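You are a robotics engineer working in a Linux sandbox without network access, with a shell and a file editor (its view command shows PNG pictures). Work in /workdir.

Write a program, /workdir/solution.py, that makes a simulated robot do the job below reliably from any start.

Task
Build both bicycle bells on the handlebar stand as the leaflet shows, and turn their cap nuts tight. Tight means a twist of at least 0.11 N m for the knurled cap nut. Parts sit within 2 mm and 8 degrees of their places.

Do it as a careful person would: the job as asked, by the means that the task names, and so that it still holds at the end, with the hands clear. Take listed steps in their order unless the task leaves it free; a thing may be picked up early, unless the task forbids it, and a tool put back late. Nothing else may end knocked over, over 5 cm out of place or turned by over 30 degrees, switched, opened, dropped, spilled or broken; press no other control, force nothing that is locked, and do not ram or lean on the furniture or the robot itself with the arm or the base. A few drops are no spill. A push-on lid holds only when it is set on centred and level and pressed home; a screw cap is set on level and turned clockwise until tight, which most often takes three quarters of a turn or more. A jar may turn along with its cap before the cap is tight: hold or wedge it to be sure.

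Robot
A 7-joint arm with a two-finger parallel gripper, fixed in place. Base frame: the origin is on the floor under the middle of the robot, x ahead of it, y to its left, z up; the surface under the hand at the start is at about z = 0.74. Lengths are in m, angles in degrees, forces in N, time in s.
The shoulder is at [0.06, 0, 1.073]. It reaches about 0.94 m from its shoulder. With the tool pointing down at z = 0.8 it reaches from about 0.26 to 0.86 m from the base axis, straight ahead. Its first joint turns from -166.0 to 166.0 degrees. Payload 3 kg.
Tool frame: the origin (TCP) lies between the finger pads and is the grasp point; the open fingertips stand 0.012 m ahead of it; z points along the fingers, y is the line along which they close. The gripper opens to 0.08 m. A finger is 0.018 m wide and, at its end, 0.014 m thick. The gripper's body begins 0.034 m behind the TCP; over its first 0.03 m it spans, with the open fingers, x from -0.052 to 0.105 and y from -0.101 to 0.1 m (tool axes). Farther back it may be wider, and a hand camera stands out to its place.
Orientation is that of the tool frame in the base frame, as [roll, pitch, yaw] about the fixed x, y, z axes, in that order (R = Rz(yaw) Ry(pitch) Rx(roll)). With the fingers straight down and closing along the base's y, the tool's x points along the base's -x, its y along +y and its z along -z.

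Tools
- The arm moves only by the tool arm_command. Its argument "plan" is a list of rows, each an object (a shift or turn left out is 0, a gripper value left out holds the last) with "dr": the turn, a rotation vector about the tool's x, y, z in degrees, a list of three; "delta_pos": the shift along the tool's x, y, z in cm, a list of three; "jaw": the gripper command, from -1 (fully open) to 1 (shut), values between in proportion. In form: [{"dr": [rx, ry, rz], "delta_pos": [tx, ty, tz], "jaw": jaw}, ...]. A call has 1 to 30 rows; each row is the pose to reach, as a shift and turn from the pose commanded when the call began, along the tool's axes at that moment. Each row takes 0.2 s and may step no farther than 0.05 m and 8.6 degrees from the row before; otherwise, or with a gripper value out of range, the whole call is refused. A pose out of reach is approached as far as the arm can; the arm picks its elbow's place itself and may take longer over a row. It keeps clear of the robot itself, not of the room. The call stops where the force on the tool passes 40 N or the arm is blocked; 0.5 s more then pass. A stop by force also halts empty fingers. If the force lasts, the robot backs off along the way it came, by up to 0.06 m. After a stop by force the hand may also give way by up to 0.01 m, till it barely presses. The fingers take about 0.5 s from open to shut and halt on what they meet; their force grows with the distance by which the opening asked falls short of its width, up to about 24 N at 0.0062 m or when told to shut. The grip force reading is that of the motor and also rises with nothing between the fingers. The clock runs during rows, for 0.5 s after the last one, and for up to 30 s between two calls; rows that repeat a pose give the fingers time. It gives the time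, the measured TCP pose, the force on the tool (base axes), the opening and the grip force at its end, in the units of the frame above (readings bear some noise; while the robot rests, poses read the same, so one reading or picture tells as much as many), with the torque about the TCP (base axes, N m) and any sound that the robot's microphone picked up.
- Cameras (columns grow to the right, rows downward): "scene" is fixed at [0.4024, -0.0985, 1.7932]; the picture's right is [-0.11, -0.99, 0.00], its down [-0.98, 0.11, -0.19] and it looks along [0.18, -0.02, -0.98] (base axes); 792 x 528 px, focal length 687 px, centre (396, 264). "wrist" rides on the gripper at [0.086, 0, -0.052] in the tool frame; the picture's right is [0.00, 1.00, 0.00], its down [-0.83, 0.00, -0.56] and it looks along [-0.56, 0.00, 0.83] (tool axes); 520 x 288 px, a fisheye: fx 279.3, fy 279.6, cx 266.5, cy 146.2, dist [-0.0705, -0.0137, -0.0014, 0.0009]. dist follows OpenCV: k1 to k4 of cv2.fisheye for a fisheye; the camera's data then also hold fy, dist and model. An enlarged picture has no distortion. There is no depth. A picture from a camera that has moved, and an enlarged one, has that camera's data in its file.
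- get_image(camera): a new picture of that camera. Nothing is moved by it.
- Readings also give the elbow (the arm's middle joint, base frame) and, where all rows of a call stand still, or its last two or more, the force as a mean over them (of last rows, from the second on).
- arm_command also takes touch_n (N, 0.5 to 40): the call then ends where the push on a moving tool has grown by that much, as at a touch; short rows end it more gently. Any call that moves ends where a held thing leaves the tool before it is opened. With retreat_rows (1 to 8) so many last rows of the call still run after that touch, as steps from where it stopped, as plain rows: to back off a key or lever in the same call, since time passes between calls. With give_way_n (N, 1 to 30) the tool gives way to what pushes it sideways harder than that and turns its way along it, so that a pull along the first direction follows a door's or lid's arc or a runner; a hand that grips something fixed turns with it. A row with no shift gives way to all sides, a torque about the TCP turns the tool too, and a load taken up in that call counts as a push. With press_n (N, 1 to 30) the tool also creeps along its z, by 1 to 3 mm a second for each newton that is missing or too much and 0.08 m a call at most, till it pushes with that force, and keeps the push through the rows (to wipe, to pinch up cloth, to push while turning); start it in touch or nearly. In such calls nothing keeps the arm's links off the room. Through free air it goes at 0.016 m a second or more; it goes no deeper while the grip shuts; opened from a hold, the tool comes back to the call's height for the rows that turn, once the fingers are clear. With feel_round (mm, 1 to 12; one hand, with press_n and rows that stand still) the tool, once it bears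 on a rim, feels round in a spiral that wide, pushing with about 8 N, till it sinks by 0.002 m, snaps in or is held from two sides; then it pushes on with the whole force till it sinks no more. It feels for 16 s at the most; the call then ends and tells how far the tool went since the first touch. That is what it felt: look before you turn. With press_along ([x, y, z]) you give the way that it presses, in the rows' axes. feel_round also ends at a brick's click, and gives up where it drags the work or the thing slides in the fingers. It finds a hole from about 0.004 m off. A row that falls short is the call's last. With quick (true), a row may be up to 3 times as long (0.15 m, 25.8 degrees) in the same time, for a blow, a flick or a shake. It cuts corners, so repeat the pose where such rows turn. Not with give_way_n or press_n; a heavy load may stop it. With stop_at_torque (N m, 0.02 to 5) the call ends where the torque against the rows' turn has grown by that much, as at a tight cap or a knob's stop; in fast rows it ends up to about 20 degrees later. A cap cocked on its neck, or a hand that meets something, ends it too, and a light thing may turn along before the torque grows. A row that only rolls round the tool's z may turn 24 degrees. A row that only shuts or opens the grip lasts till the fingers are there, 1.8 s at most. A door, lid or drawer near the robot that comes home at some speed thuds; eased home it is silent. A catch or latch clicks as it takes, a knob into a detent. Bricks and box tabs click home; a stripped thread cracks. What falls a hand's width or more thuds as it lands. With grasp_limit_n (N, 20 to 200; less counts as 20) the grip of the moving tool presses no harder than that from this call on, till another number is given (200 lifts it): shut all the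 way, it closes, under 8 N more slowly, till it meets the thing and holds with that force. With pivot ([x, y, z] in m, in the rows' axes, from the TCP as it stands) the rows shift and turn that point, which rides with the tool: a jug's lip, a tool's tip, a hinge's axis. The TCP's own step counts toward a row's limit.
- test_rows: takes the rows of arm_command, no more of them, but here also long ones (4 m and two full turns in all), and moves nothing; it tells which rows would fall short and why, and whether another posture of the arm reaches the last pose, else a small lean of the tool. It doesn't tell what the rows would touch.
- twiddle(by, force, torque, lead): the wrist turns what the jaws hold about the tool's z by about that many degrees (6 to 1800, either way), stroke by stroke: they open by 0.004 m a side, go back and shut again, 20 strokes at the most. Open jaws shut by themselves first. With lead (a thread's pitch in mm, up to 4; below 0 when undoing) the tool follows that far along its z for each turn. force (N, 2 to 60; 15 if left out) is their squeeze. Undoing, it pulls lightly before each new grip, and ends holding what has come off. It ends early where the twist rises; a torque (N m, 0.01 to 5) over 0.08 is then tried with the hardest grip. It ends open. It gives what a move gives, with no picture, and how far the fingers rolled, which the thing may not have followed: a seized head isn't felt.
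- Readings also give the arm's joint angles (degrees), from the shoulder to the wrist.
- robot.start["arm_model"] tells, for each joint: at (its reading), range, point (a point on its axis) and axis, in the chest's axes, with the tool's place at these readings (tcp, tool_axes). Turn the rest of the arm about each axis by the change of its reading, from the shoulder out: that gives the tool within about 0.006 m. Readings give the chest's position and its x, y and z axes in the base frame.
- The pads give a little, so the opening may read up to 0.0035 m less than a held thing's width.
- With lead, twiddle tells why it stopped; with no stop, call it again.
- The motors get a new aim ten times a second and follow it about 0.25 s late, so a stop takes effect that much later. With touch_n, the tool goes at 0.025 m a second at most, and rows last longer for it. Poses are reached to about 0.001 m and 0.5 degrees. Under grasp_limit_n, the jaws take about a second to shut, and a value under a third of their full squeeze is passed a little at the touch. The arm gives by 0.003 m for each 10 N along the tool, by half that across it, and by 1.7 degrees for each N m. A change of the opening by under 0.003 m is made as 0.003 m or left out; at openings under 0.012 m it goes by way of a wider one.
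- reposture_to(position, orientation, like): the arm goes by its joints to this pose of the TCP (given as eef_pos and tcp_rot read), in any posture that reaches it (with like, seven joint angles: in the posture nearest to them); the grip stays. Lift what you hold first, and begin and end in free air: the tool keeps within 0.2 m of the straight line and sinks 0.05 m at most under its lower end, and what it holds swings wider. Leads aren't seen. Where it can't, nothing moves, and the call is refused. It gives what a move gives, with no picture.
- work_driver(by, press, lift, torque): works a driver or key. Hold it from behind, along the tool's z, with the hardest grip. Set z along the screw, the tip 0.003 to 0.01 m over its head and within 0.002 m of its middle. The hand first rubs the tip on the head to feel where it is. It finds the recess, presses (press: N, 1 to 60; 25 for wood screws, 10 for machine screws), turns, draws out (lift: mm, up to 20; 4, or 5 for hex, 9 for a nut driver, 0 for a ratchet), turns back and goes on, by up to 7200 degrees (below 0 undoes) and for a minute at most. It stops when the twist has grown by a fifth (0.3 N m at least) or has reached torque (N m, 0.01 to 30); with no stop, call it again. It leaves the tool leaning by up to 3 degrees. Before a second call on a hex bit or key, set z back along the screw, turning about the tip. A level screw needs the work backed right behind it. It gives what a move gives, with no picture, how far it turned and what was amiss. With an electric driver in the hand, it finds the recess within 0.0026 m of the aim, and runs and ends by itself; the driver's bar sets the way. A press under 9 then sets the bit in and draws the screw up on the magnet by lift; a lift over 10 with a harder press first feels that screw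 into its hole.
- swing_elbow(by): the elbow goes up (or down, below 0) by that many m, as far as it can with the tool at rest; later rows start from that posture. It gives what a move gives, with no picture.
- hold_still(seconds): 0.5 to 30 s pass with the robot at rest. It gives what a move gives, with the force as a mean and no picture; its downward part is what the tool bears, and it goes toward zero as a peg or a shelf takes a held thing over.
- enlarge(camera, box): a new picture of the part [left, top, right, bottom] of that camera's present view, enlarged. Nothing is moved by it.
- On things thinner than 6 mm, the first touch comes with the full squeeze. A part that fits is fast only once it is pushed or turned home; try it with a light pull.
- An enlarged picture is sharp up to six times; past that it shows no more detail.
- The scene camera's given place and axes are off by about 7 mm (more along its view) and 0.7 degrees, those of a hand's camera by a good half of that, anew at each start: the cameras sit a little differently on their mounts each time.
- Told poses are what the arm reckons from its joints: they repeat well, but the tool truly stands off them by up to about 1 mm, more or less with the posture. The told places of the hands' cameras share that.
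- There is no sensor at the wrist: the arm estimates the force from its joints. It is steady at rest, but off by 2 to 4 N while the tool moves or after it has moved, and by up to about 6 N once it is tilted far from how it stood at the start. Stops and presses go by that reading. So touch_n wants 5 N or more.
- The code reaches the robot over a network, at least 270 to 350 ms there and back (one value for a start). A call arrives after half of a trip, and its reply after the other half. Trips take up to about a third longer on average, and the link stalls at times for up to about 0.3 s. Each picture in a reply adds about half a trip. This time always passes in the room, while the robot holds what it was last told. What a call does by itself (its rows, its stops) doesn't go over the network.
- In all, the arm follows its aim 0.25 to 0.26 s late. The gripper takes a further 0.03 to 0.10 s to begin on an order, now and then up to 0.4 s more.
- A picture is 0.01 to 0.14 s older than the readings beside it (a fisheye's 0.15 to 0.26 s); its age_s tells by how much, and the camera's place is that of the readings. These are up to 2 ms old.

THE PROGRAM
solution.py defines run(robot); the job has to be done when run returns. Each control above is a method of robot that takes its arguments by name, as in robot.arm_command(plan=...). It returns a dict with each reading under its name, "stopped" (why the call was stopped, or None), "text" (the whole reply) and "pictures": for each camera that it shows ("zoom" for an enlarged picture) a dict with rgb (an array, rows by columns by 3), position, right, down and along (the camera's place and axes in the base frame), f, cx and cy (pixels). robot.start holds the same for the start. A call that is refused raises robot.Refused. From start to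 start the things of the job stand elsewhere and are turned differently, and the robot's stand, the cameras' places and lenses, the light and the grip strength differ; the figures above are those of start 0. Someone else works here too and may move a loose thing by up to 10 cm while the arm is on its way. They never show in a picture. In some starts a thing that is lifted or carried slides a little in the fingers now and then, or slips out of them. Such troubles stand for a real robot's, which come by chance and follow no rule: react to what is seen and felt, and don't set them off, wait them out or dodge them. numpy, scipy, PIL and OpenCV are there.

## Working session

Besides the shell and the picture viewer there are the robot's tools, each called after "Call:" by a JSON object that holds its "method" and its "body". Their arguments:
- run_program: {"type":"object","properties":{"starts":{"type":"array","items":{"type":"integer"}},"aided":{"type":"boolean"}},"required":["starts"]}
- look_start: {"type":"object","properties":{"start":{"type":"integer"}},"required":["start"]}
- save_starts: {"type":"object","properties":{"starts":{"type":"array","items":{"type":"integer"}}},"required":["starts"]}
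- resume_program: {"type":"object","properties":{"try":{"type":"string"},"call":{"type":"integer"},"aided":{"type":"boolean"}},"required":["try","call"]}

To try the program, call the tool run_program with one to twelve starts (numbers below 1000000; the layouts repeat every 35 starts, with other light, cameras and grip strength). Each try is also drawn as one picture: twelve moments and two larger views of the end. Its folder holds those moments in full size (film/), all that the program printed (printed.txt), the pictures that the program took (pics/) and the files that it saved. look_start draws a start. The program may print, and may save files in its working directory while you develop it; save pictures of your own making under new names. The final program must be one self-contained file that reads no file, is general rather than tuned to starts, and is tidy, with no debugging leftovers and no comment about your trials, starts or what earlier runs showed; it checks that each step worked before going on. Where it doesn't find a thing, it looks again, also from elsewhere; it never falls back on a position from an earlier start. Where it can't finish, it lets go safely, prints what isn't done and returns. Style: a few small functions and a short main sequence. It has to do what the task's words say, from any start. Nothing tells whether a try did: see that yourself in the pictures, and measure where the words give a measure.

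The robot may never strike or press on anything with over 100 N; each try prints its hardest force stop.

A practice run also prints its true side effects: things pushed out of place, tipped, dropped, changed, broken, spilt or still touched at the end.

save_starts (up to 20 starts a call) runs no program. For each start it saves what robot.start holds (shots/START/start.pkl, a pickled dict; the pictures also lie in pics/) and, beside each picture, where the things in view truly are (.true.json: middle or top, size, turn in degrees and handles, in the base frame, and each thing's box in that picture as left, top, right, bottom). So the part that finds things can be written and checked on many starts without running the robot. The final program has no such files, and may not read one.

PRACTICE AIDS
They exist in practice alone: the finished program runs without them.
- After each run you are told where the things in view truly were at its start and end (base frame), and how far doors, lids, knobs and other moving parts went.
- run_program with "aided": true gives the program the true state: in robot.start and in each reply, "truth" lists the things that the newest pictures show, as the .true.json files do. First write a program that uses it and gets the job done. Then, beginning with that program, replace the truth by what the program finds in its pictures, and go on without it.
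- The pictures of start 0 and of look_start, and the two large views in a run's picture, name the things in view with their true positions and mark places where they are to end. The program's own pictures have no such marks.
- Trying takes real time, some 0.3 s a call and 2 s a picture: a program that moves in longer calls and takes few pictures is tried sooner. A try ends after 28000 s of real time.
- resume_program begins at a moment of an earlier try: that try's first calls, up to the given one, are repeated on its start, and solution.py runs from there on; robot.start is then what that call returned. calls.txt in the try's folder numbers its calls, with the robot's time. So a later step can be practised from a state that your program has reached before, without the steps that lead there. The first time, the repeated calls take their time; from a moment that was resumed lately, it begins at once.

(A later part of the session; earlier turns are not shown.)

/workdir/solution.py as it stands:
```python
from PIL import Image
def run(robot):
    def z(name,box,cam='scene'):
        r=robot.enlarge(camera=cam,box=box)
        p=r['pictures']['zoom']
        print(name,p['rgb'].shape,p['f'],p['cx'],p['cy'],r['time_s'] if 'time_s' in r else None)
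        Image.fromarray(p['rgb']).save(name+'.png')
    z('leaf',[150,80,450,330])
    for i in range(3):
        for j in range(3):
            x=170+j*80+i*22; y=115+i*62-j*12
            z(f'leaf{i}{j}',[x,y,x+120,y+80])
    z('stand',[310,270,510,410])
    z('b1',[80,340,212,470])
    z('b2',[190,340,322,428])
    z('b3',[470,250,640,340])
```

Call:
{"method": "run_program", "body": {"starts": [4]}}

```text
start 4: the program ran to its end; ended at 9 s after 14 calls; force stops 0; side effects: none; picture: runs/004_start4/film.png
truly, at the start (base frame, m): bell stand middle [0.707, -0.037, 0.791], turned 32.0 degrees; thumb lever middle [0.72, 0.257, 0.758], turned 5.0 degrees; bell gear middle [0.714, 0.132, 0.754], turned -158.0 degrees; bell striker middle [0.719, 0.188, 0.755], turned -2.0 degrees; bell spacer middle [0.641, 0.225, 0.744], turned -177.0 degrees; red bell dome middle [0.696, -0.39, 0.758], turned -148.0 degrees; thumb lever middle [0.845, 0.183, 0.758], turned -33.0 degrees; bell gear middle [0.702, 0.288, 0.754], turned 103.0 degrees; bell striker middle [0.742, 0.088, 0.746], turned 13.0 degrees; bell spacer middle [0.777, 0.135, 0.754], turned -142.0 degrees; brass bell dome middle [0.755, -0.292, 0.761], turned 60.0 degrees; knurled cap nut middle [0.828, -0.379, 0.756], turned 129.0 degrees; knurled cap nut middle [0.834, -0.308, 0.756], turned 104.0 degrees
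truly, at the end (base frame, m): bell stand middle [0.707, -0.037, 0.791], turned 32.0 degrees; thumb lever middle [0.72, 0.257, 0.758], turned 5.0 degrees; bell gear middle [0.714, 0.132, 0.754], turned -158.0 degrees; bell striker middle [0.719, 0.188, 0.755], turned -2.0 degrees; bell spacer middle [0.641, 0.225, 0.744], turned -177.0 degrees; red bell dome middle [0.696, -0.39, 0.758], turned -148.0 degrees; thumb lever middle [0.845, 0.183, 0.758], turned -33.0 degrees; bell gear middle [0.702, 0.288, 0.754], turned 103.0 degrees; bell striker middle [0.742, 0.088, 0.746], turned 13.0 degrees; bell spacer middle [0.777, 0.135, 0.754], turned -142.0 degrees; brass bell dome middle [0.755, -0.292, 0.761], turned 60.0 degrees; knurled cap nut middle [0.828, -0.379, 0.756], turned 129.0 degrees; knurled cap nut middle [0.834, -0.308, 0.756], turned 104.0 degrees
leaf (528, 792, 3) 1531.9 598.8 388.6 None
leaf00 (528, 792, 3) 4787.2 1491.6 983.4 None
leaf01 (528, 792, 3) 4787.2 963.6 1062.6 None
leaf02 (528, 792, 3) 4787.2 435.6 1141.8 None
leaf10 (528, 792, 3) 4787.2 1346.4 574.2 None
leaf11 (528, 792, 3) 4787.2 818.4 653.4 None
leaf12 (528, 792, 3) 4787.2 290.4 732.6 None
leaf20 (528, 792, 3) 4787.2 1201.2 165.0 None
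leaf21 (528, 792, 3) 4787.2 673.2 244.2 None
leaf22 (528, 792, 3) 4787.2 145.2 323.4 None
stand (528, 792, 3) 2735.5 343.2 -22.6 None
b1 (528, 792, 3) 2946.0 1411.4 -308.7 None
b2 (528, 792, 3) 4352.0 1236.0 -456.0 None
b3 (528, 792, 3) 3379.2 -344.8 119.6 None
```

```bash
cd /workdir; ls runs/004_start4 runs/004_start4/*/ | head -80; cat runs/004_start4/calls.txt | head -5; python3 -c "
from PIL import Image
import glob
d='runs/004_start4/'
M=Image.new('RGB',(660*3,440*3))
for i in range(3):
  for j in range(3):
    f=glob.glob(d+f'**/leaf{i}{j}.png',recursive=True)[0]
    M.paste(Image.open(f).resize((660,440)),(660*j,440*i))
M.save('v/leaf.png')
M=Image.new('RGB',(792*2,528*2))
for i,n in enumerate(['stand','b1','b2','b3']):
    f=glob.glob(d+f'**/{n}.png',recursive=True)[0]
    M.paste(Image.open(f),(792*(i%2),528*(i//2)))
M.save('v/parts.png')
"
```

```text
runs/004_start4:
b1.png
b2.png
b3.png
calls.txt
film
film.png
leaf.png
leaf00.png
leaf01.png
leaf02.png
leaf10.png
leaf11.png
leaf12.png
leaf20.png
leaf21.png
leaf22.png
pics
printed.txt
solution.py
stand.png

runs/004_start4/film/:
00_0s.png
01_0s.png
02_0s.png
03_5s.png
04_5s.png
05_5s.png
06_5s.png
07_5s.png
08_5s.png
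09_9s.png
10_9s.png
11_9s.png

runs/004_start4/pics/:
000_scene.json
000_scene.png
000_wrist.json
000_wrist.png
001_zoom.json
001_zoom.png
002_zoom.json
002_zoom.png
003_zoom.json
003_zoom.png
004_zoom.json
004_zoom.png
005_zoom.json
005_zoom.png
006_zoom.json
006_zoom.png
007_zoom.json
007_zoom.png
008_zoom.json
008_zoom.png
009_zoom.json
009_zoom.png
011_zoom.json
011_zoom.png
012_zoom.json
012_zoom.png
013_zoom.json
013_zoom.png
014_zoom.json
014_zoom.png
015_zoom.json
015_zoom.png
1 0.2 s enlarge
2 0.8 s enlarge
3 1.4 s enlarge
4 2.1 s enlarge
5 2.7 s enlarge
```

View /workdir/v/leaf.png

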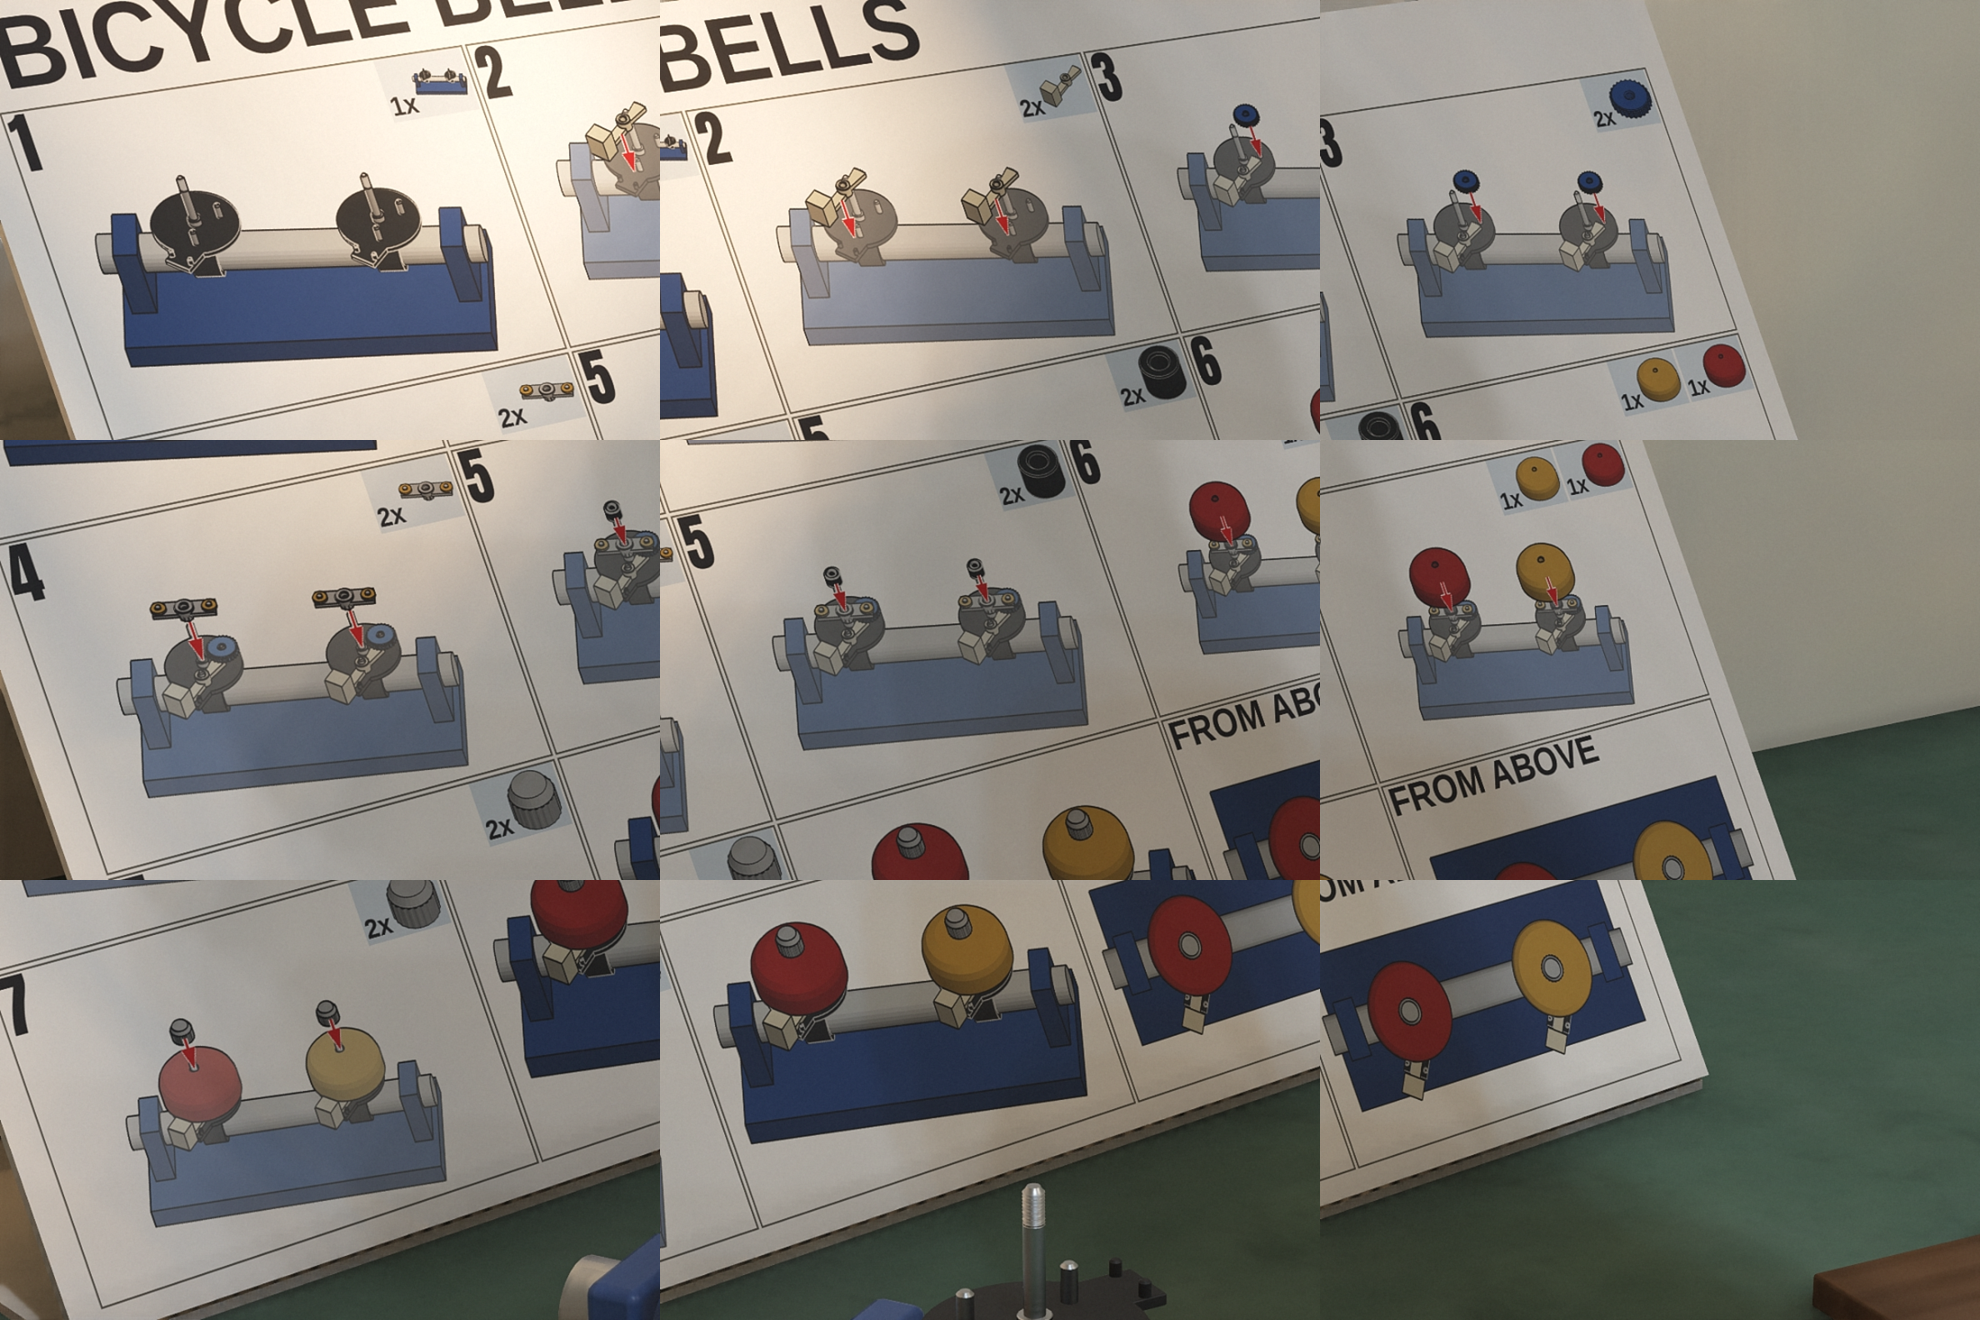

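View /workdir/v/parts.png

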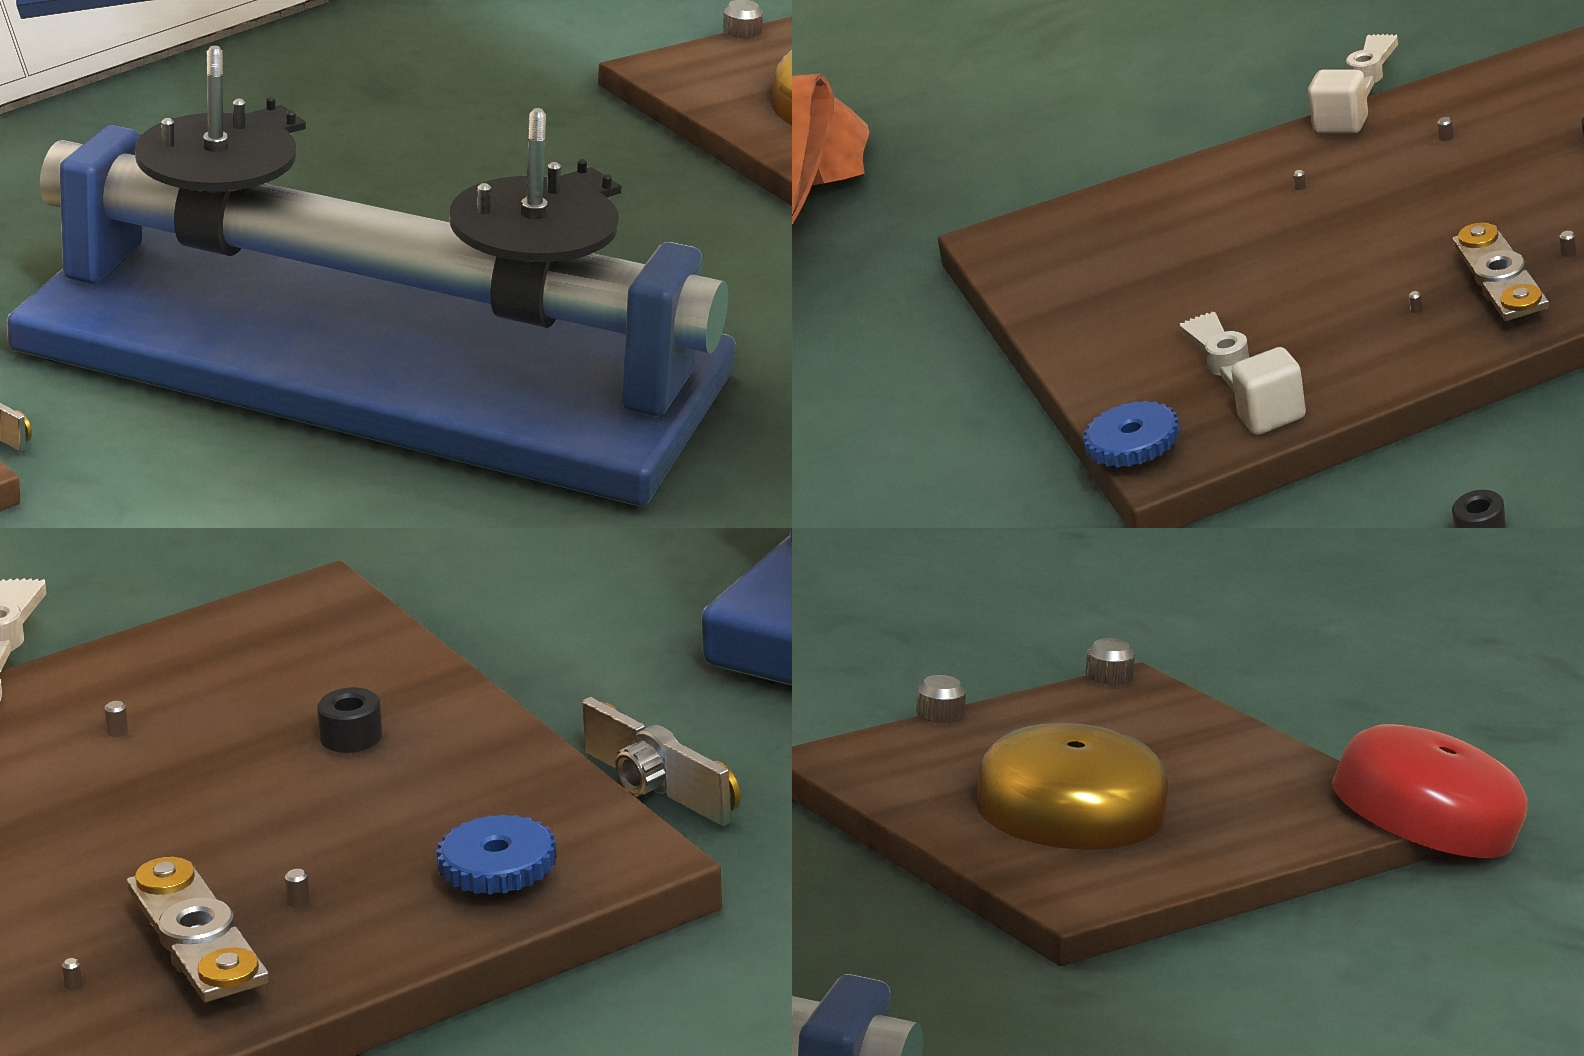

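View /workdir/runs/004_start4/film.png

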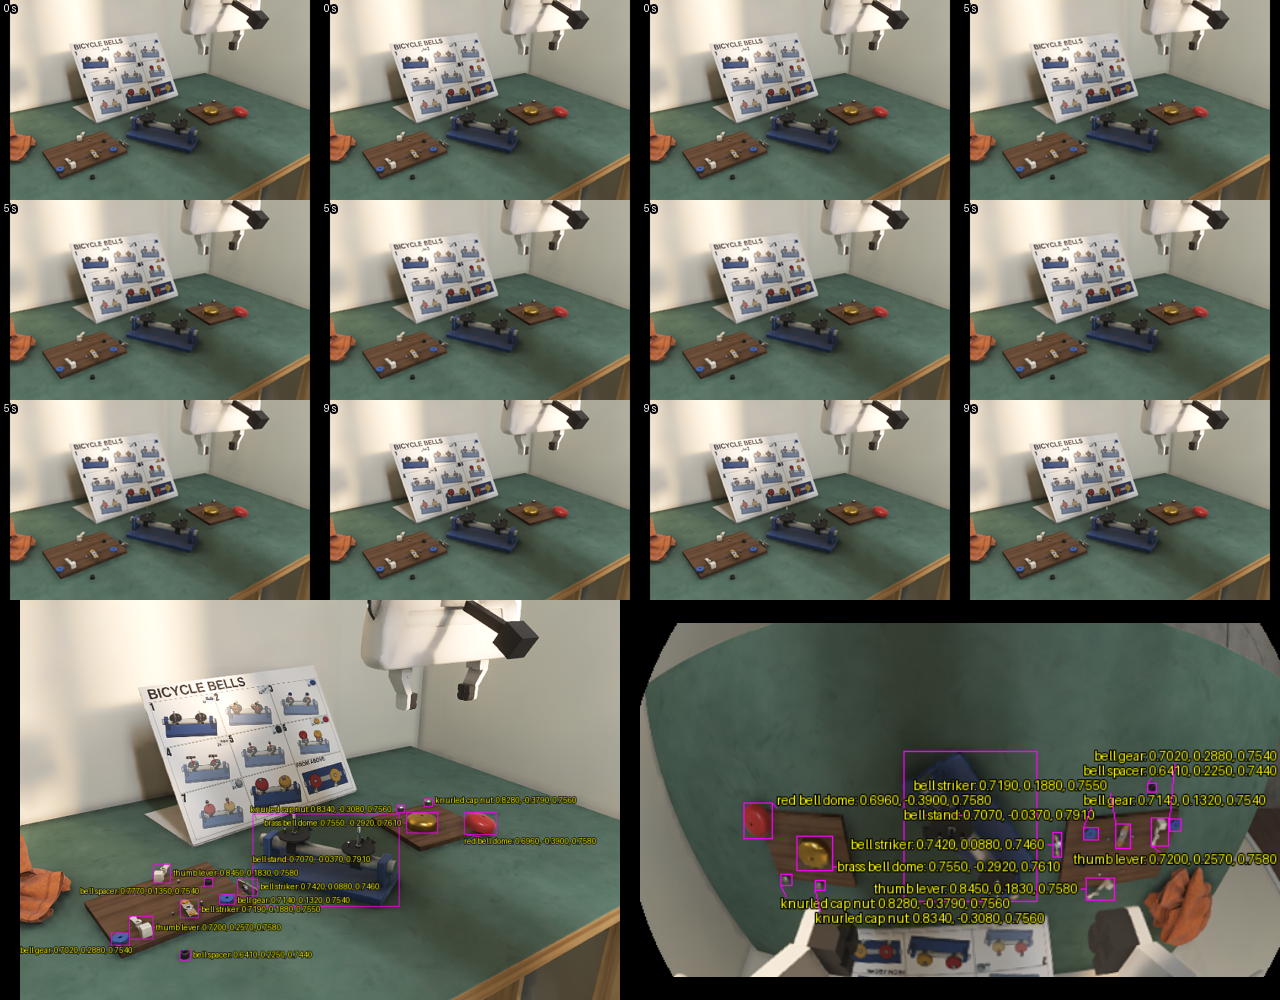

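```bash
cd /workdir; python3 -c "import torch" ; pip list 2>/dev/null | head -40; free -g; which gcc g++ cc; cat > base.py <<'E'
import numpy as np, pickle, time
from scipy.spatial.transform import Rotation as Rot
def rv(v): return Rot.from_rotvec(v).as_matrix()
def Rz(a): return rv([0,0,np.radians(a)])
def Ry(a): return rv([0,np.radians(a),0])
def Rx(a): return rv([np.radians(a),0,0])
DOWN=np.diag([-1.,1,-1])
class Arm:
    def __init__(s,robot):
        s.r=robot; s.last=robot.start; s.p,s.R=s.meas(); s.jaw=-1; s.log=[]
    def meas(s):
        return np.array(s.last['eef_pos']),Rot.from_euler('xyz',s.last['tcp_rot'],degrees=True).as_matrix()
    def go(s,p,R,jaw=None,step=.04,hold=0,**kw):
        p=np.array(p,float)
        if jaw is not None: s.jaw=jaw
        while True:
            d=s.R.T@(p-s.p); w=Rot.from_matrix(s.R.T@R).as_rotvec()
            n=max(1,int(np.ceil(max(np.linalg.norm(d)/step,np.degrees(np.linalg.norm(w))/8))))
            m=min(n,30-hold)
            rows=[dict(dr=list(np.degrees(w)*min(k,m)/n),delta_pos=list(d*100*min(k,m)/n),jaw=s.jaw) for k in range(1,m+1+hold)]
            s.last=s.r.arm_command(plan=rows,**kw)
            if s.last['stopped']:
                s.p,s.R=s.meas(); return s.last
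            s.p=s.p+s.R@d*m/n; s.R=s.R@rv(w*m/n)
            if m==n: return s.last
    def zoom(s,c,k,tag=''):
        w,h=520/k,288/k
        x=min(max(c[0]-w/2,0),520-w); y=min(max(c[1]-h/2,0),288-h)
        r=s.r.enlarge(camera='wrist',box=[x,y,x+w,y+h])
        p=dict(r['pictures']['zoom']); p['tcp']=s.meas(); p['tag']=tag; p['q']=s.last.get('joint angles'); p['grip']=s.last['grip_width']; p['box']=[x,y,x+w,y+h]
        s.log.append(p); return p
    def pix(s,X):
        p,R=s.meas(); x=R.T@(np.array(X)-p)-[.086,0,-.052]
        c=np.array([[0,1,0],[-.828,0,-.561],[-.561,0,.828]])@x
        r=np.hypot(c[0],c[1]); t=np.arctan2(r,c[2]); t*=1-.0705*t*t-.0137*t**4
        return np.array([266.5,146.2])+279.3*t*c[:2]/max(r,1e-9)
    def save(s,name='log.pkl'): pickle.dump(s.log,open(name,'wb'))
E
cat base.py > solution.py; cat >> solution.py <<'E'
def run(robot):
    a=Arm(robot)
    print(robot.start['truth'][:2])
    S=np.array([.659,-.195,.82])
    t=time.time()
    r=a.go([.6,-.15,.98],DOWN)
    print(r['text'],{k:v for k,v in r.items() if k not in('text','pictures','truth')},list(r['pictures']),time.time()-t)
    for k in (1,2,4):
        t=time.time()
        p=a.zoom(a.pix(S),k); print({k:(v if k!='rgb' else v.shape) for k,v in p.items()},time.time()-t)
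    r=robot.enlarge(camera='wrist',box=[200,50,300,250]); print(r['text'],r.keys(),r['pictures']['zoom']['rgb'].shape)
    r=robot.enlarge(camera='wrist',box=[200,100,300,200]); print(r['text'],r.keys(),r['pictures']['zoom']['rgb'].shape)
    r=robot.get_image(camera='wrist'); print(r['text'],r.keys())
    print(robot.test_rows(plan=[dict(delta_pos=[-30,0,10])]))
    print(robot.test_rows(plan=[dict(delta_pos=[-3,0,10])]))
    r=a.go([.53,.073,.79],DOWN); print(r['text'])
    a.zoom(a.pix([.525,.073,.744]),3); a.zoom(a.pix([.525,.073,.744]),6)
    r=a.go([.53,.073,.79],DOWN,jaw=0.5,hold=3); print(r['text'])
    a.zoom(a.pix([.53,.073,.79]),3)
    r=a.go([.53,.073,.79],DOWN,jaw=1,hold=3); print(r['text'])
    a.zoom(a.pix([.53,.073,.79]),3)
    print(robot.hold_still(seconds=1)['text'])
    a.save()
E
```

```text
               total        used        free      shared  buff/cache   available
Mem:               3           0           3           0           0           3
Swap:              0           0           0Traceback (most recent call last):
  File "<string>", line 1, in <module>
    import torch
ModuleNotFoundError: No module named 'torch'
which: no gcc in (/usr/local/sbin:/usr/local/bin:/usr/sbin:/usr/bin:/sbin:/bin)
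which: no g++ in (/usr/local/sbin:/usr/local/bin:/usr/sbin:/usr/bin:/sbin:/bin)
which: no cc in (/usr/local/sbin:/usr/local/bin:/usr/sbin:/usr/bin:/sbin:/bin)
```

Call:
{"method": "run_program", "body": {"starts": [0], "aided": true}}

```text
start 0: the program ran to its end; ended at 18 s after 17 calls; force stops 0; side effects: none; picture: runs/005_start0/film.png
truly, at the start (base frame, m): bell stand middle [0.659, -0.195, 0.791], turned 31.0 degrees; thumb lever middle [0.695, -0.027, 0.758], turned 46.0 degrees; bell gear middle [0.525, 0.073, 0.744], turned -17.0 degrees; bell striker middle [0.58, -0.024, 0.755], turned 24.0 degrees; bell spacer middle [0.487, 0.009, 0.744], turned 173.0 degrees; red bell dome middle [0.679, -0.403, 0.76], turned -107.0 degrees; thumb lever middle [0.628, 0.175, 0.746], turned -5.0 degrees; bell gear middle [0.631, 0.076, 0.754], turned 162.0 degrees; bell striker middle [0.578, 0.119, 0.755], turned 169.0 degrees; bell spacer middle [0.722, 0.145, 0.744], turned -27.0 degrees; brass bell dome middle [0.659, -0.55, 0.76], turned -161.0 degrees; knurled cap nut middle [0.634, -0.481, 0.756], turned 170.0 degrees; knurled cap nut middle [0.596, -0.537, 0.756], turned 179.0 degrees; bell works board middle [0.62, 0.05, 0.748], turned -90.0 degrees; orange t-shirt middle [0.779, 0.27, 0.772], its own corners (two of the hem, then the upper outer ends) [[0.764, 0.355, 0.742], [0.783, 0.278, 0.741], [0.681, 0.221, 0.741], [0.853, 0.326, 0.741]], the middle of its top edge [0.751, 0.18, 0.742], 21% lying open
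truly, at the end (base frame, m): bell stand middle [0.659, -0.195, 0.791], turned 31.0 degrees; thumb lever middle [0.695, -0.027, 0.758], turned 46.0 degrees; bell gear middle [0.525, 0.073, 0.744], turned -17.0 degrees; bell striker middle [0.58, -0.024, 0.755], turned 24.0 degrees; bell spacer middle [0.487, 0.009, 0.744], turned 173.0 degrees; red bell dome middle [0.679, -0.403, 0.76], turned -107.0 degrees; thumb lever middle [0.628, 0.175, 0.746], turned -5.0 degrees; bell gear middle [0.631, 0.076, 0.754], turned 162.0 degrees; bell striker middle [0.578, 0.119, 0.755], turned 169.0 degrees; bell spacer middle [0.722, 0.145, 0.744], turned -27.0 degrees; brass bell dome middle [0.659, -0.55, 0.76], turned -161.0 degrees; knurled cap nut middle [0.634, -0.481, 0.756], turned 170.0 degrees; knurled cap nut middle [0.596, -0.537, 0.756], turned 179.0 degrees; bell works board middle [0.62, 0.05, 0.748], turned -90.0 degrees; orange t-shirt middle [0.779, 0.27, 0.772], its own corners (two of the hem, then the upper outer ends) [[0.764, 0.355, 0.742], [0.783, 0.278, 0.741], [0.681, 0.221, 0.741], [0.853, 0.326, 0.741]], the middle of its top edge [0.751, 0.18, 0.742], 21% lying open
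.737, 0.782]}, {'name': 'knurled cap nut', 'centre': [0.634, -0.481, 0.756], 'size': [0.015, 0.015, 0.013], 'yaw': 170.0, 'tilt': 0, 'foot_top_z': [0.75, 0.763]}, {'name': 'knurled cap nut', 'centre': [0.596, -0.537, 0.756], 'size': [0.015, 0.015, 0.013], 'yaw': 179.0, 'tilt': 0, 'foot_top_z': [0.75, 0.763]}, {'name': 'bell works board', 'centre': [0.62, 0.05, 0.748], 'size': [0.2, 0.15, 0.016], 'yaw': -90.0, 'tilt': 0, 'foot_top_z': [0.74, 0.756]}, {'name': 'bell leaflet', 'centre': [0.915, -0.189, 0.873], 'size': [0.42, 0.193, 0.265], 'yaw': -89.0, 'tilt': 0, 'foot_top_z': [0.74, 1.005]}, {'name': 'dome board', 'centre': [0.613, -0.463, 0.745], 'size': [0.16, 0.15, 0.01], 'yaw': -91.0, 'tilt': 0, 'foot_top_z': [0.74, 0.75]}], 'pictures': {}}
time_s: 9.7
eef_pos: [0.5301, 0.0729, 0.79]
tcp_rot: [-179.9, 0.1, 180.0]
wrist_force: [0.2, -1.2, 0.3]
wrist_torque: [0.0, -0.1, 0.12]
grip_width: 0.08
gripper_force: 0.1
joint angles: [21.8, 21.8, -10.9, 140.7, 12.6, 18.2, -0.3]
elbow: [0.245, 0.0569, 1.3361]
joints allow a turn about the tool's z of: [150.0, -260.0]
chest position: [0.0, -0.0002, 1.0731]
chest axes: [[1.0, 0.0, 0.0], [0.0, 1.0, 0.0], [0.0, 0.0, 1.0]]
time_s: 13.0
eef_pos: [0.5301, 0.073, 0.7899]
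tcp_rot: [-180.0, 0.0, 180.0]
wrist_force: [0.1, -1.0, 0.1]
mean force: [0.07, -1.03, 0.12]
wrist_torque: [0.01, -0.11, 0.13]
grip_width: 0.0197
gripper_force: 0.1
joint angles: [21.6, 21.8, -10.7, 140.6, 12.7, 18.3, -0.4]
elbow: [0.245, 0.0569, 1.3361]
joints allow a turn about the tool's z of: [150.0, -260.0]
chest position: [0.0, -0.0002, 1.0731]
chest axes: [[1.0, 0.0, 0.0], [0.0, 1.0, 0.0], [0.0, 0.0, 1.0]]
time_s: 15.5
eef_pos: [0.5301, 0.073, 0.7899]
tcp_rot: [-180.0, 0.0, 180.0]
wrist_force: [0.1, -1.0, 0.1]
mean force: [0.08, -1.02, 0.11]
wrist_torque: [0.0, -0.13, 0.13]
grip_width: 0.0
gripper_force: 18.6
joint angles: [21.6, 21.8, -10.7, 140.6, 12.7, 18.3, -0.4]
elbow: [0.245, 0.0569, 1.3361]
joints allow a turn about the tool's z of: [150.0, -260.0]
chest position: [0.0, -0.0002, 1.0731]
chest axes: [[1.0, 0.0, 0.0], [0.0, 1.0, 0.0], [0.0, 0.0, 1.0]]
time_s: 18.0
eef_pos: [0.5301, 0.073, 0.7899]
tcp_rot: [-180.0, 0.0, 180.0]
wrist_force: [0.1, -1.0, 0.1]
mean force: [0.11, -1.02, 0.11]
wrist_torque: [0.01, -0.11, 0.14]
grip_width: 0.0
gripper_force: 18.4
joint angles: [21.6, 21.8, -10.7, 140.6, 12.7, 18.3, -0.4]
elbow: [0.245, 0.0569, 1.3361]
chest position: [0.0, -0.0002, 1.0731]
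chest axes: [[1.0, 0.0, 0.0], [0.0, 1.0, 0.0], [0.0, 0.0, 1.0]]
```

```bash
cd /workdir; cut -c1-1100 runs/005_start0/printed.txt | head -60; ls runs/005_start0/pics; cat > mont.py <<'E'
import sys,pickle,numpy as np
from PIL import Image,ImageDraw
def mont(ims,out,cols=3,scale=1,labels=None):
    w=max(i.shape[1] for i in ims);h=max(i.shape[0] for i in ims)
    w=int(w*scale);h=int(h*scale)
    M=Image.new('RGB',(w*cols,h*((len(ims)+cols-1)//cols)))
    for k,i in enumerate(ims):
        I=Image.fromarray(np.clip(i,0,255).astype(np.uint8)).convert('RGB')
        if scale!=1: I=I.resize((int(I.width*scale),int(I.height*scale)),Image.LANCZOS)
        ImageDraw.Draw(I).text((3,3),str(labels[k] if labels else k),fill=(255,255,0))
        M.paste(I,(w*(k%cols),h*(k//cols)))
    M.save(out)
if __name__=='__main__':
    L=pickle.load(open(sys.argv[1],'rb'))
    idx=eval(sys.argv[2]) if len(sys.argv)>2 else range(len(L))
    mont([L[i]['rgb'] for i in idx],'v/m.png',int(sys.argv[3]) if len(sys.argv)>3 else 3,float(sys.argv[4]) if len(sys.argv)>4 else 1,[f"{i} {L[i].get('tag','')}" for i in idx])
E
python3 mont.py runs/005_start0/log.pkl; python3 -c "import cv2,scipy,numpy;print(cv2.__version__,scipy.__version__,numpy.__version__)"
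```

```text
[{'name': 'bell stand', 'centre': [0.659, -0.195, 0.791], 'size': [0.23, 0.09, 0.103], 'yaw': 31.0, 'tilt': 0, 'foot_top_z': [0.74, 0.843]}, {'name': 'thumb lever', 'centre': [0.695, -0.027, 0.758], 'size': [0.055, 0.014, 0.016], 'yaw': 46.0, 'tilt': 0, 'foot_top_z': [0.75, 0.766]}]
time_s: 2.9
eef_pos: [0.6001, -0.1508, 0.9801]
tcp_rot: [179.9, 0.0, 180.0]
wrist_force: [0.9, 1.6, 0.7]
wrist_torque: [-0.26, 0.03, 0.15]
grip_width: 0.08
gripper_force: 0.0
joint angles: [6.3, 9.0, -22.4, 122.1, 4.6, 49.7, -18.9]
elbow: [0.1869, -0.0178, 1.373]
joints allow a turn about the tool's z of: [140.0, -190.0]
chest position: [0.0, -0.0002, 1.0731]
chest axes: [[1.0, -0.0001, 0.0], [0.0001, 1.0, 0.0], [0.0, 0.0, 1.0]] {'stopped': None, 'time_s': 2.9, 'eef_pos': [0.6001, -0.1508, 0.9801], 'tcp_rot': [179.9, 0.0, 180.0], 'wrist_force': [0.9, 1.6, 0.7], 'wrist_torque': [-0.26, 0.03, 0.15], 'grip_width': 0.08, 'gripper_force': 0.0, 'joint angles': [6.3, 9.0, -22.4, 122.1, 4.6, 49.7, -18.9], 'elbow': [0.1869, -0.0178, 1.373], "joints allow a turn about the tool's z of": [140.0, -190.0], 'chest position': [0.0, -0.0002, 1.0731], 'chest axes': [[1.0, -0.0001, 0.0], [0.0001, 1.0, 0.0], [0.0, 0.0, 1.0]]} [] 2.1342313289642334
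{'position': array([ 0.5129, -0.1499,  1.0318]), 'right': array([0.e+00, 1.e+00, 7.e-04]), 'down': array([ 8.279e-01, -4.000e-04,  5.608e-01]), 'along': array([ 5.608e-01,  5.000e-04, -8.279e-01]), 'f': 121.2, 'cx': 259.8, 'cy': 259.8, 'age_s': 0.194, 'rgb': (520, 520, 3), 'tcp': (array([ 0.6001, -0.1508,  0.9801]), array([[-1.00000000e+00,  1.22464493e-16,  2.13741080e-19],
       [ 1.22464680e-16,  9.99998477e-01,  1.74532837e-03],
       [-1.20370622e-35,  1.74532837e-03, -9.99998477e-01]])), 'tag': '', 'q': [6.3, 9.0, -22.4, 122.1, 4.6, 49.7, -18.9], 'grip': 0.08, 'box': [0, 0.0, 520.0, 288.0]} 1.2218756675720215
{'position': array([ 0.5129, -0.1498,  1.0318]), 'right': array([1.e-04, 1.e+00, 7.e-04]), 'down': array([ 8.278e-01, -4.000e-04,  5.609e-01]), 'along': array([ 5.609e-01,  5.000e-04, -8.278e-01]), 'f': 464.2, 'cx': 373.8, 'cy': 257.3, 'age_s': 0.217, 'rgb': (520, 520, 3), 'tcp': (array([ 0.6001, -0.1508,  0.9801]), array([[-1.00000000e+00,  1.22464493e-16,  2.13741080e-19],
       [ 1.22464680e-16,  9.99998477e-01,  1.74532837e-03],
       [-1.20370622e-35,  1.74532837e-03, -9.99998477e-01]])), 'tag': '', 'q': [6.3, 9.0, -22.4, 122.1, 4.6, 49.7, -18.9], 'grip': 0.08, 'box': [np.float64(88.70687639782875), np.float64(75.30943782159292), np.float64(348.70687639782875), np.float64(219.30943782159292)]} 1.1667492389678955
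{'position': array([ 0.5129, -0.1498,  1.0318]), 'right': array([1.e-04, 1.e+00, 7.e-04]), 'down': array([ 8.278e-01, -5.000e-04,  5.609e-01]), 'along': array([ 5.609e-01,  5.000e-04, -8.278e-01]), 'f': 1042.4, 'cx': 454.9, 'cy': 255.3, 'age_s': 0.201, 'rgb': (520, 520, 3), 'tcp': (array([ 0.6001, -0.1508,  0.9801]), array([[-1.00000000e+00,  1.22464493e-16,  2.13741080e-19],
       [ 1.22464680e-16,  9.99998477e-01,  1.74532837e-03],
       [-1.20370622e-35,  1.74532837e-03, -9.99998477e-01]])), 'tag': '', 'q': [6.3, 9.0, -22.4, 122.1, 4.6, 49.7, -18.9], 'grip': 0.08, 'box': [np.float64(153.70687639782875), np.float64(111.30943782159292), np.float64(283.70687639782875), np.float64(183.30943782159292)]} 1.076305627822876
2.40 times; it has an f, cx and cy of its own dict_keys(['stopped', 'text', '2.40 times; it has an f, cx and cy of its own', 'truth', 'pictures']) (520, 520, 3)
5.02 times; it has an f, cx and cy of its own dict_keys(['stopped', 'text', '5.02 times; it has an f, cx and cy of its own', 'truth', 'pictures']) (520, 520, 3)
taken dict_keys(['stopped', 'text', 'taken', 'truth', 'pictures'])
{'stopped': None, 'text': 'would fall short: row 1 (row 1: the arm is stretched; short by 0.05 m and 0.0 degrees; no clear posture reaches the last pose from here)', 'would fall short': 'row 1 (row 1: the arm is stretched; short by 0.05 m and 0.0 degrees; no clear posture reaches the last pose from here)', 'truth': [{'name': 'bell stand', 'centre': [0.659, -0.195, 0.791], 'size': [0.23, 0.09, 0.103], 'yaw': 31.0, 'tilt': 0, 'foot_top_z': [0.74, 0.843]}, {'name': 'thumb lever', 'centre': [0.695, -0.027, 0.758], 'size': [0.055, 0.014, 0.016], 'yaw': 46.0, 'tilt': 0, 'foot_top_z': [0.75, 0.766]}, {'name': 'bell gear', 'centre': [0.525, 0.073, 0.744], 'size': [0.02, 0.019, 0.008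], 'yaw': -17.0, 'tilt': 180, 'foot_top_z': [0.74, 0.748]}, {'name': 'bell striker', 'centre': [0.58, -0.024, 0.755], 'size': [0.044, 0.013, 0.01], 'yaw': 24.0, 'tilt': 0, 'foot_top_z': [0.75, 0.759]}, {'name': 'bell spacer', 'centre': [0.487, 0.009, 0.744], 'size': [0.012, 0.012, 0.008], 'yaw': 173.0, 'tilt': 0, 'foot_top_z': [0.74, 0.748]}, {'name': 'red bell dome', 'centre': [0.679, -0.403, 0.76], 'size': [0.05
{'stopped': None, 'text': 'every row is in reach', 'every row is in reach': '', 'truth': [{'name': 'bell stand', 'centre': [0.659, -0.195, 0.791], 'size': [0.23, 0.09, 0.103], 'yaw': 31.0, 'tilt': 0, 'foot_top_z': [0.74, 0.843]}, {'name': 'thumb lever', 'centre': [0.695, -0.027, 0.758], 'size': [0.055, 0.014, 0.016], 'yaw': 46.0, 'tilt': 0, 'foot_top_z': [0.75, 0.766]}, {'name': 'bell gear', 'centre': [0.525, 0.073, 0.744], 'size': [0.02, 0.019, 0.008], 'yaw': -17.0, 'tilt': 180, 'foot_top_z': [0.74, 0.748]}, {'name': 'bell striker', 'centre': [0.58, -0.024, 0.755], 'size': [0.044, 0.013, 0.01], 'yaw': 24.0, 'tilt': 0, 'foot_top_z': [0.75, 0.759]}, {'name': 'bell spacer', 'centre': [0.487, 0.009, 0.744], 'size': [0.012, 0.012, 0.008], 'yaw': 173.0, 'tilt': 0, 'foot_top_z': [0.74, 0.748]}, {'name': 'red bell dome', 'centre': [0.679, -0.403, 0.76], 'size': [0.058, 0.057, 0.022], 'yaw': -107.0, 'tilt': 19, 'foot_top_z': [0.736, 0.783]}, {'name': 'thumb lever', 'centre': [0.628, 0.175, 0.746], 'size': [0.055, 0.014, 0.016], 'yaw': -5.0, 'tilt': 90, 'foot_top_z': [0.738, 0.755]}, {'name':
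time_s: 9.7
eef_pos: [0.5301, 0.0729, 0.79]
tcp_rot: [-179.9, 0.1, 180.0]
wrist_force: [0.2, -1.2, 0.3]
wrist_torque: [0.0, -0.1, 0.12]
grip_width: 0.08
gripper_force: 0.1
joint angles: [21.8, 21.8, -10.9, 140.7, 12.6, 18.2, -0.3]
elbow: [0.245, 0.0569, 1.3361]
joints allow a turn about the tool's z of: [150.0, -260.0]
chest position: [0.0, -0.0002, 1.0731]
chest axes: [[1.0, 0.0, 0.0], [0.0, 1.0, 0.0], [0.0, 0.0, 1.0]]
time_s: 13.0
eef_pos: [0.5301, 0.073, 0.7899]
tcp_rot: [-180.0, 0.0, 180.0]
wrist_force: [0.1, -1.0, 0.1]
mean force: [0.07, -1.03, 0.12]
wrist_torque: [0.01, -0.11, 0.13]
grip_width: 0.0197
gripper_force: 0.1
joint angles: [21.6, 21.8, -10.7, 140.6, 12.7, 18.3, -0.4]
elbow: [0.245, 0.0569, 1.3361]
joints allow a turn about the tool's z of: [150.0, -260.0]
chest position: [0.0, -0.0002, 1.0731]
chest axes: [[1.0, 0.0, 0.0], [0.0, 1.0, 0.0], [0.0, 0.0, 1.0]]
time_s: 15.5
eef_pos: [0.5301, 0.073, 0.7899]
tcp_rot: [-180.0, 0.0, 180.0]
wrist_force: [0.1, -1.0, 0.1]
mean force: [0.08, -1.02, 0.11]
wrist_torque: [0.0, -0.13, 0.13]
grip_width: 0.0
gripper_force: 18.6
000_scene.json
000_scene.png
000_wrist.json
000_wrist.png
002_zoom.json
002_zoom.png
003_zoom.json
003_zoom.png
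004_zoom.json
004_zoom.png
005_zoom.json
005_zoom.png
007_zoom.json
007_zoom.png
008_wrist.json
008_wrist.png
012_zoom.json
012_zoom.png
013_zoom.json
013_zoom.png
016_zoom.json
016_zoom.png
018_zoom.json
018_zoom.png
4.12.0 1.16.1 2.3.5
```

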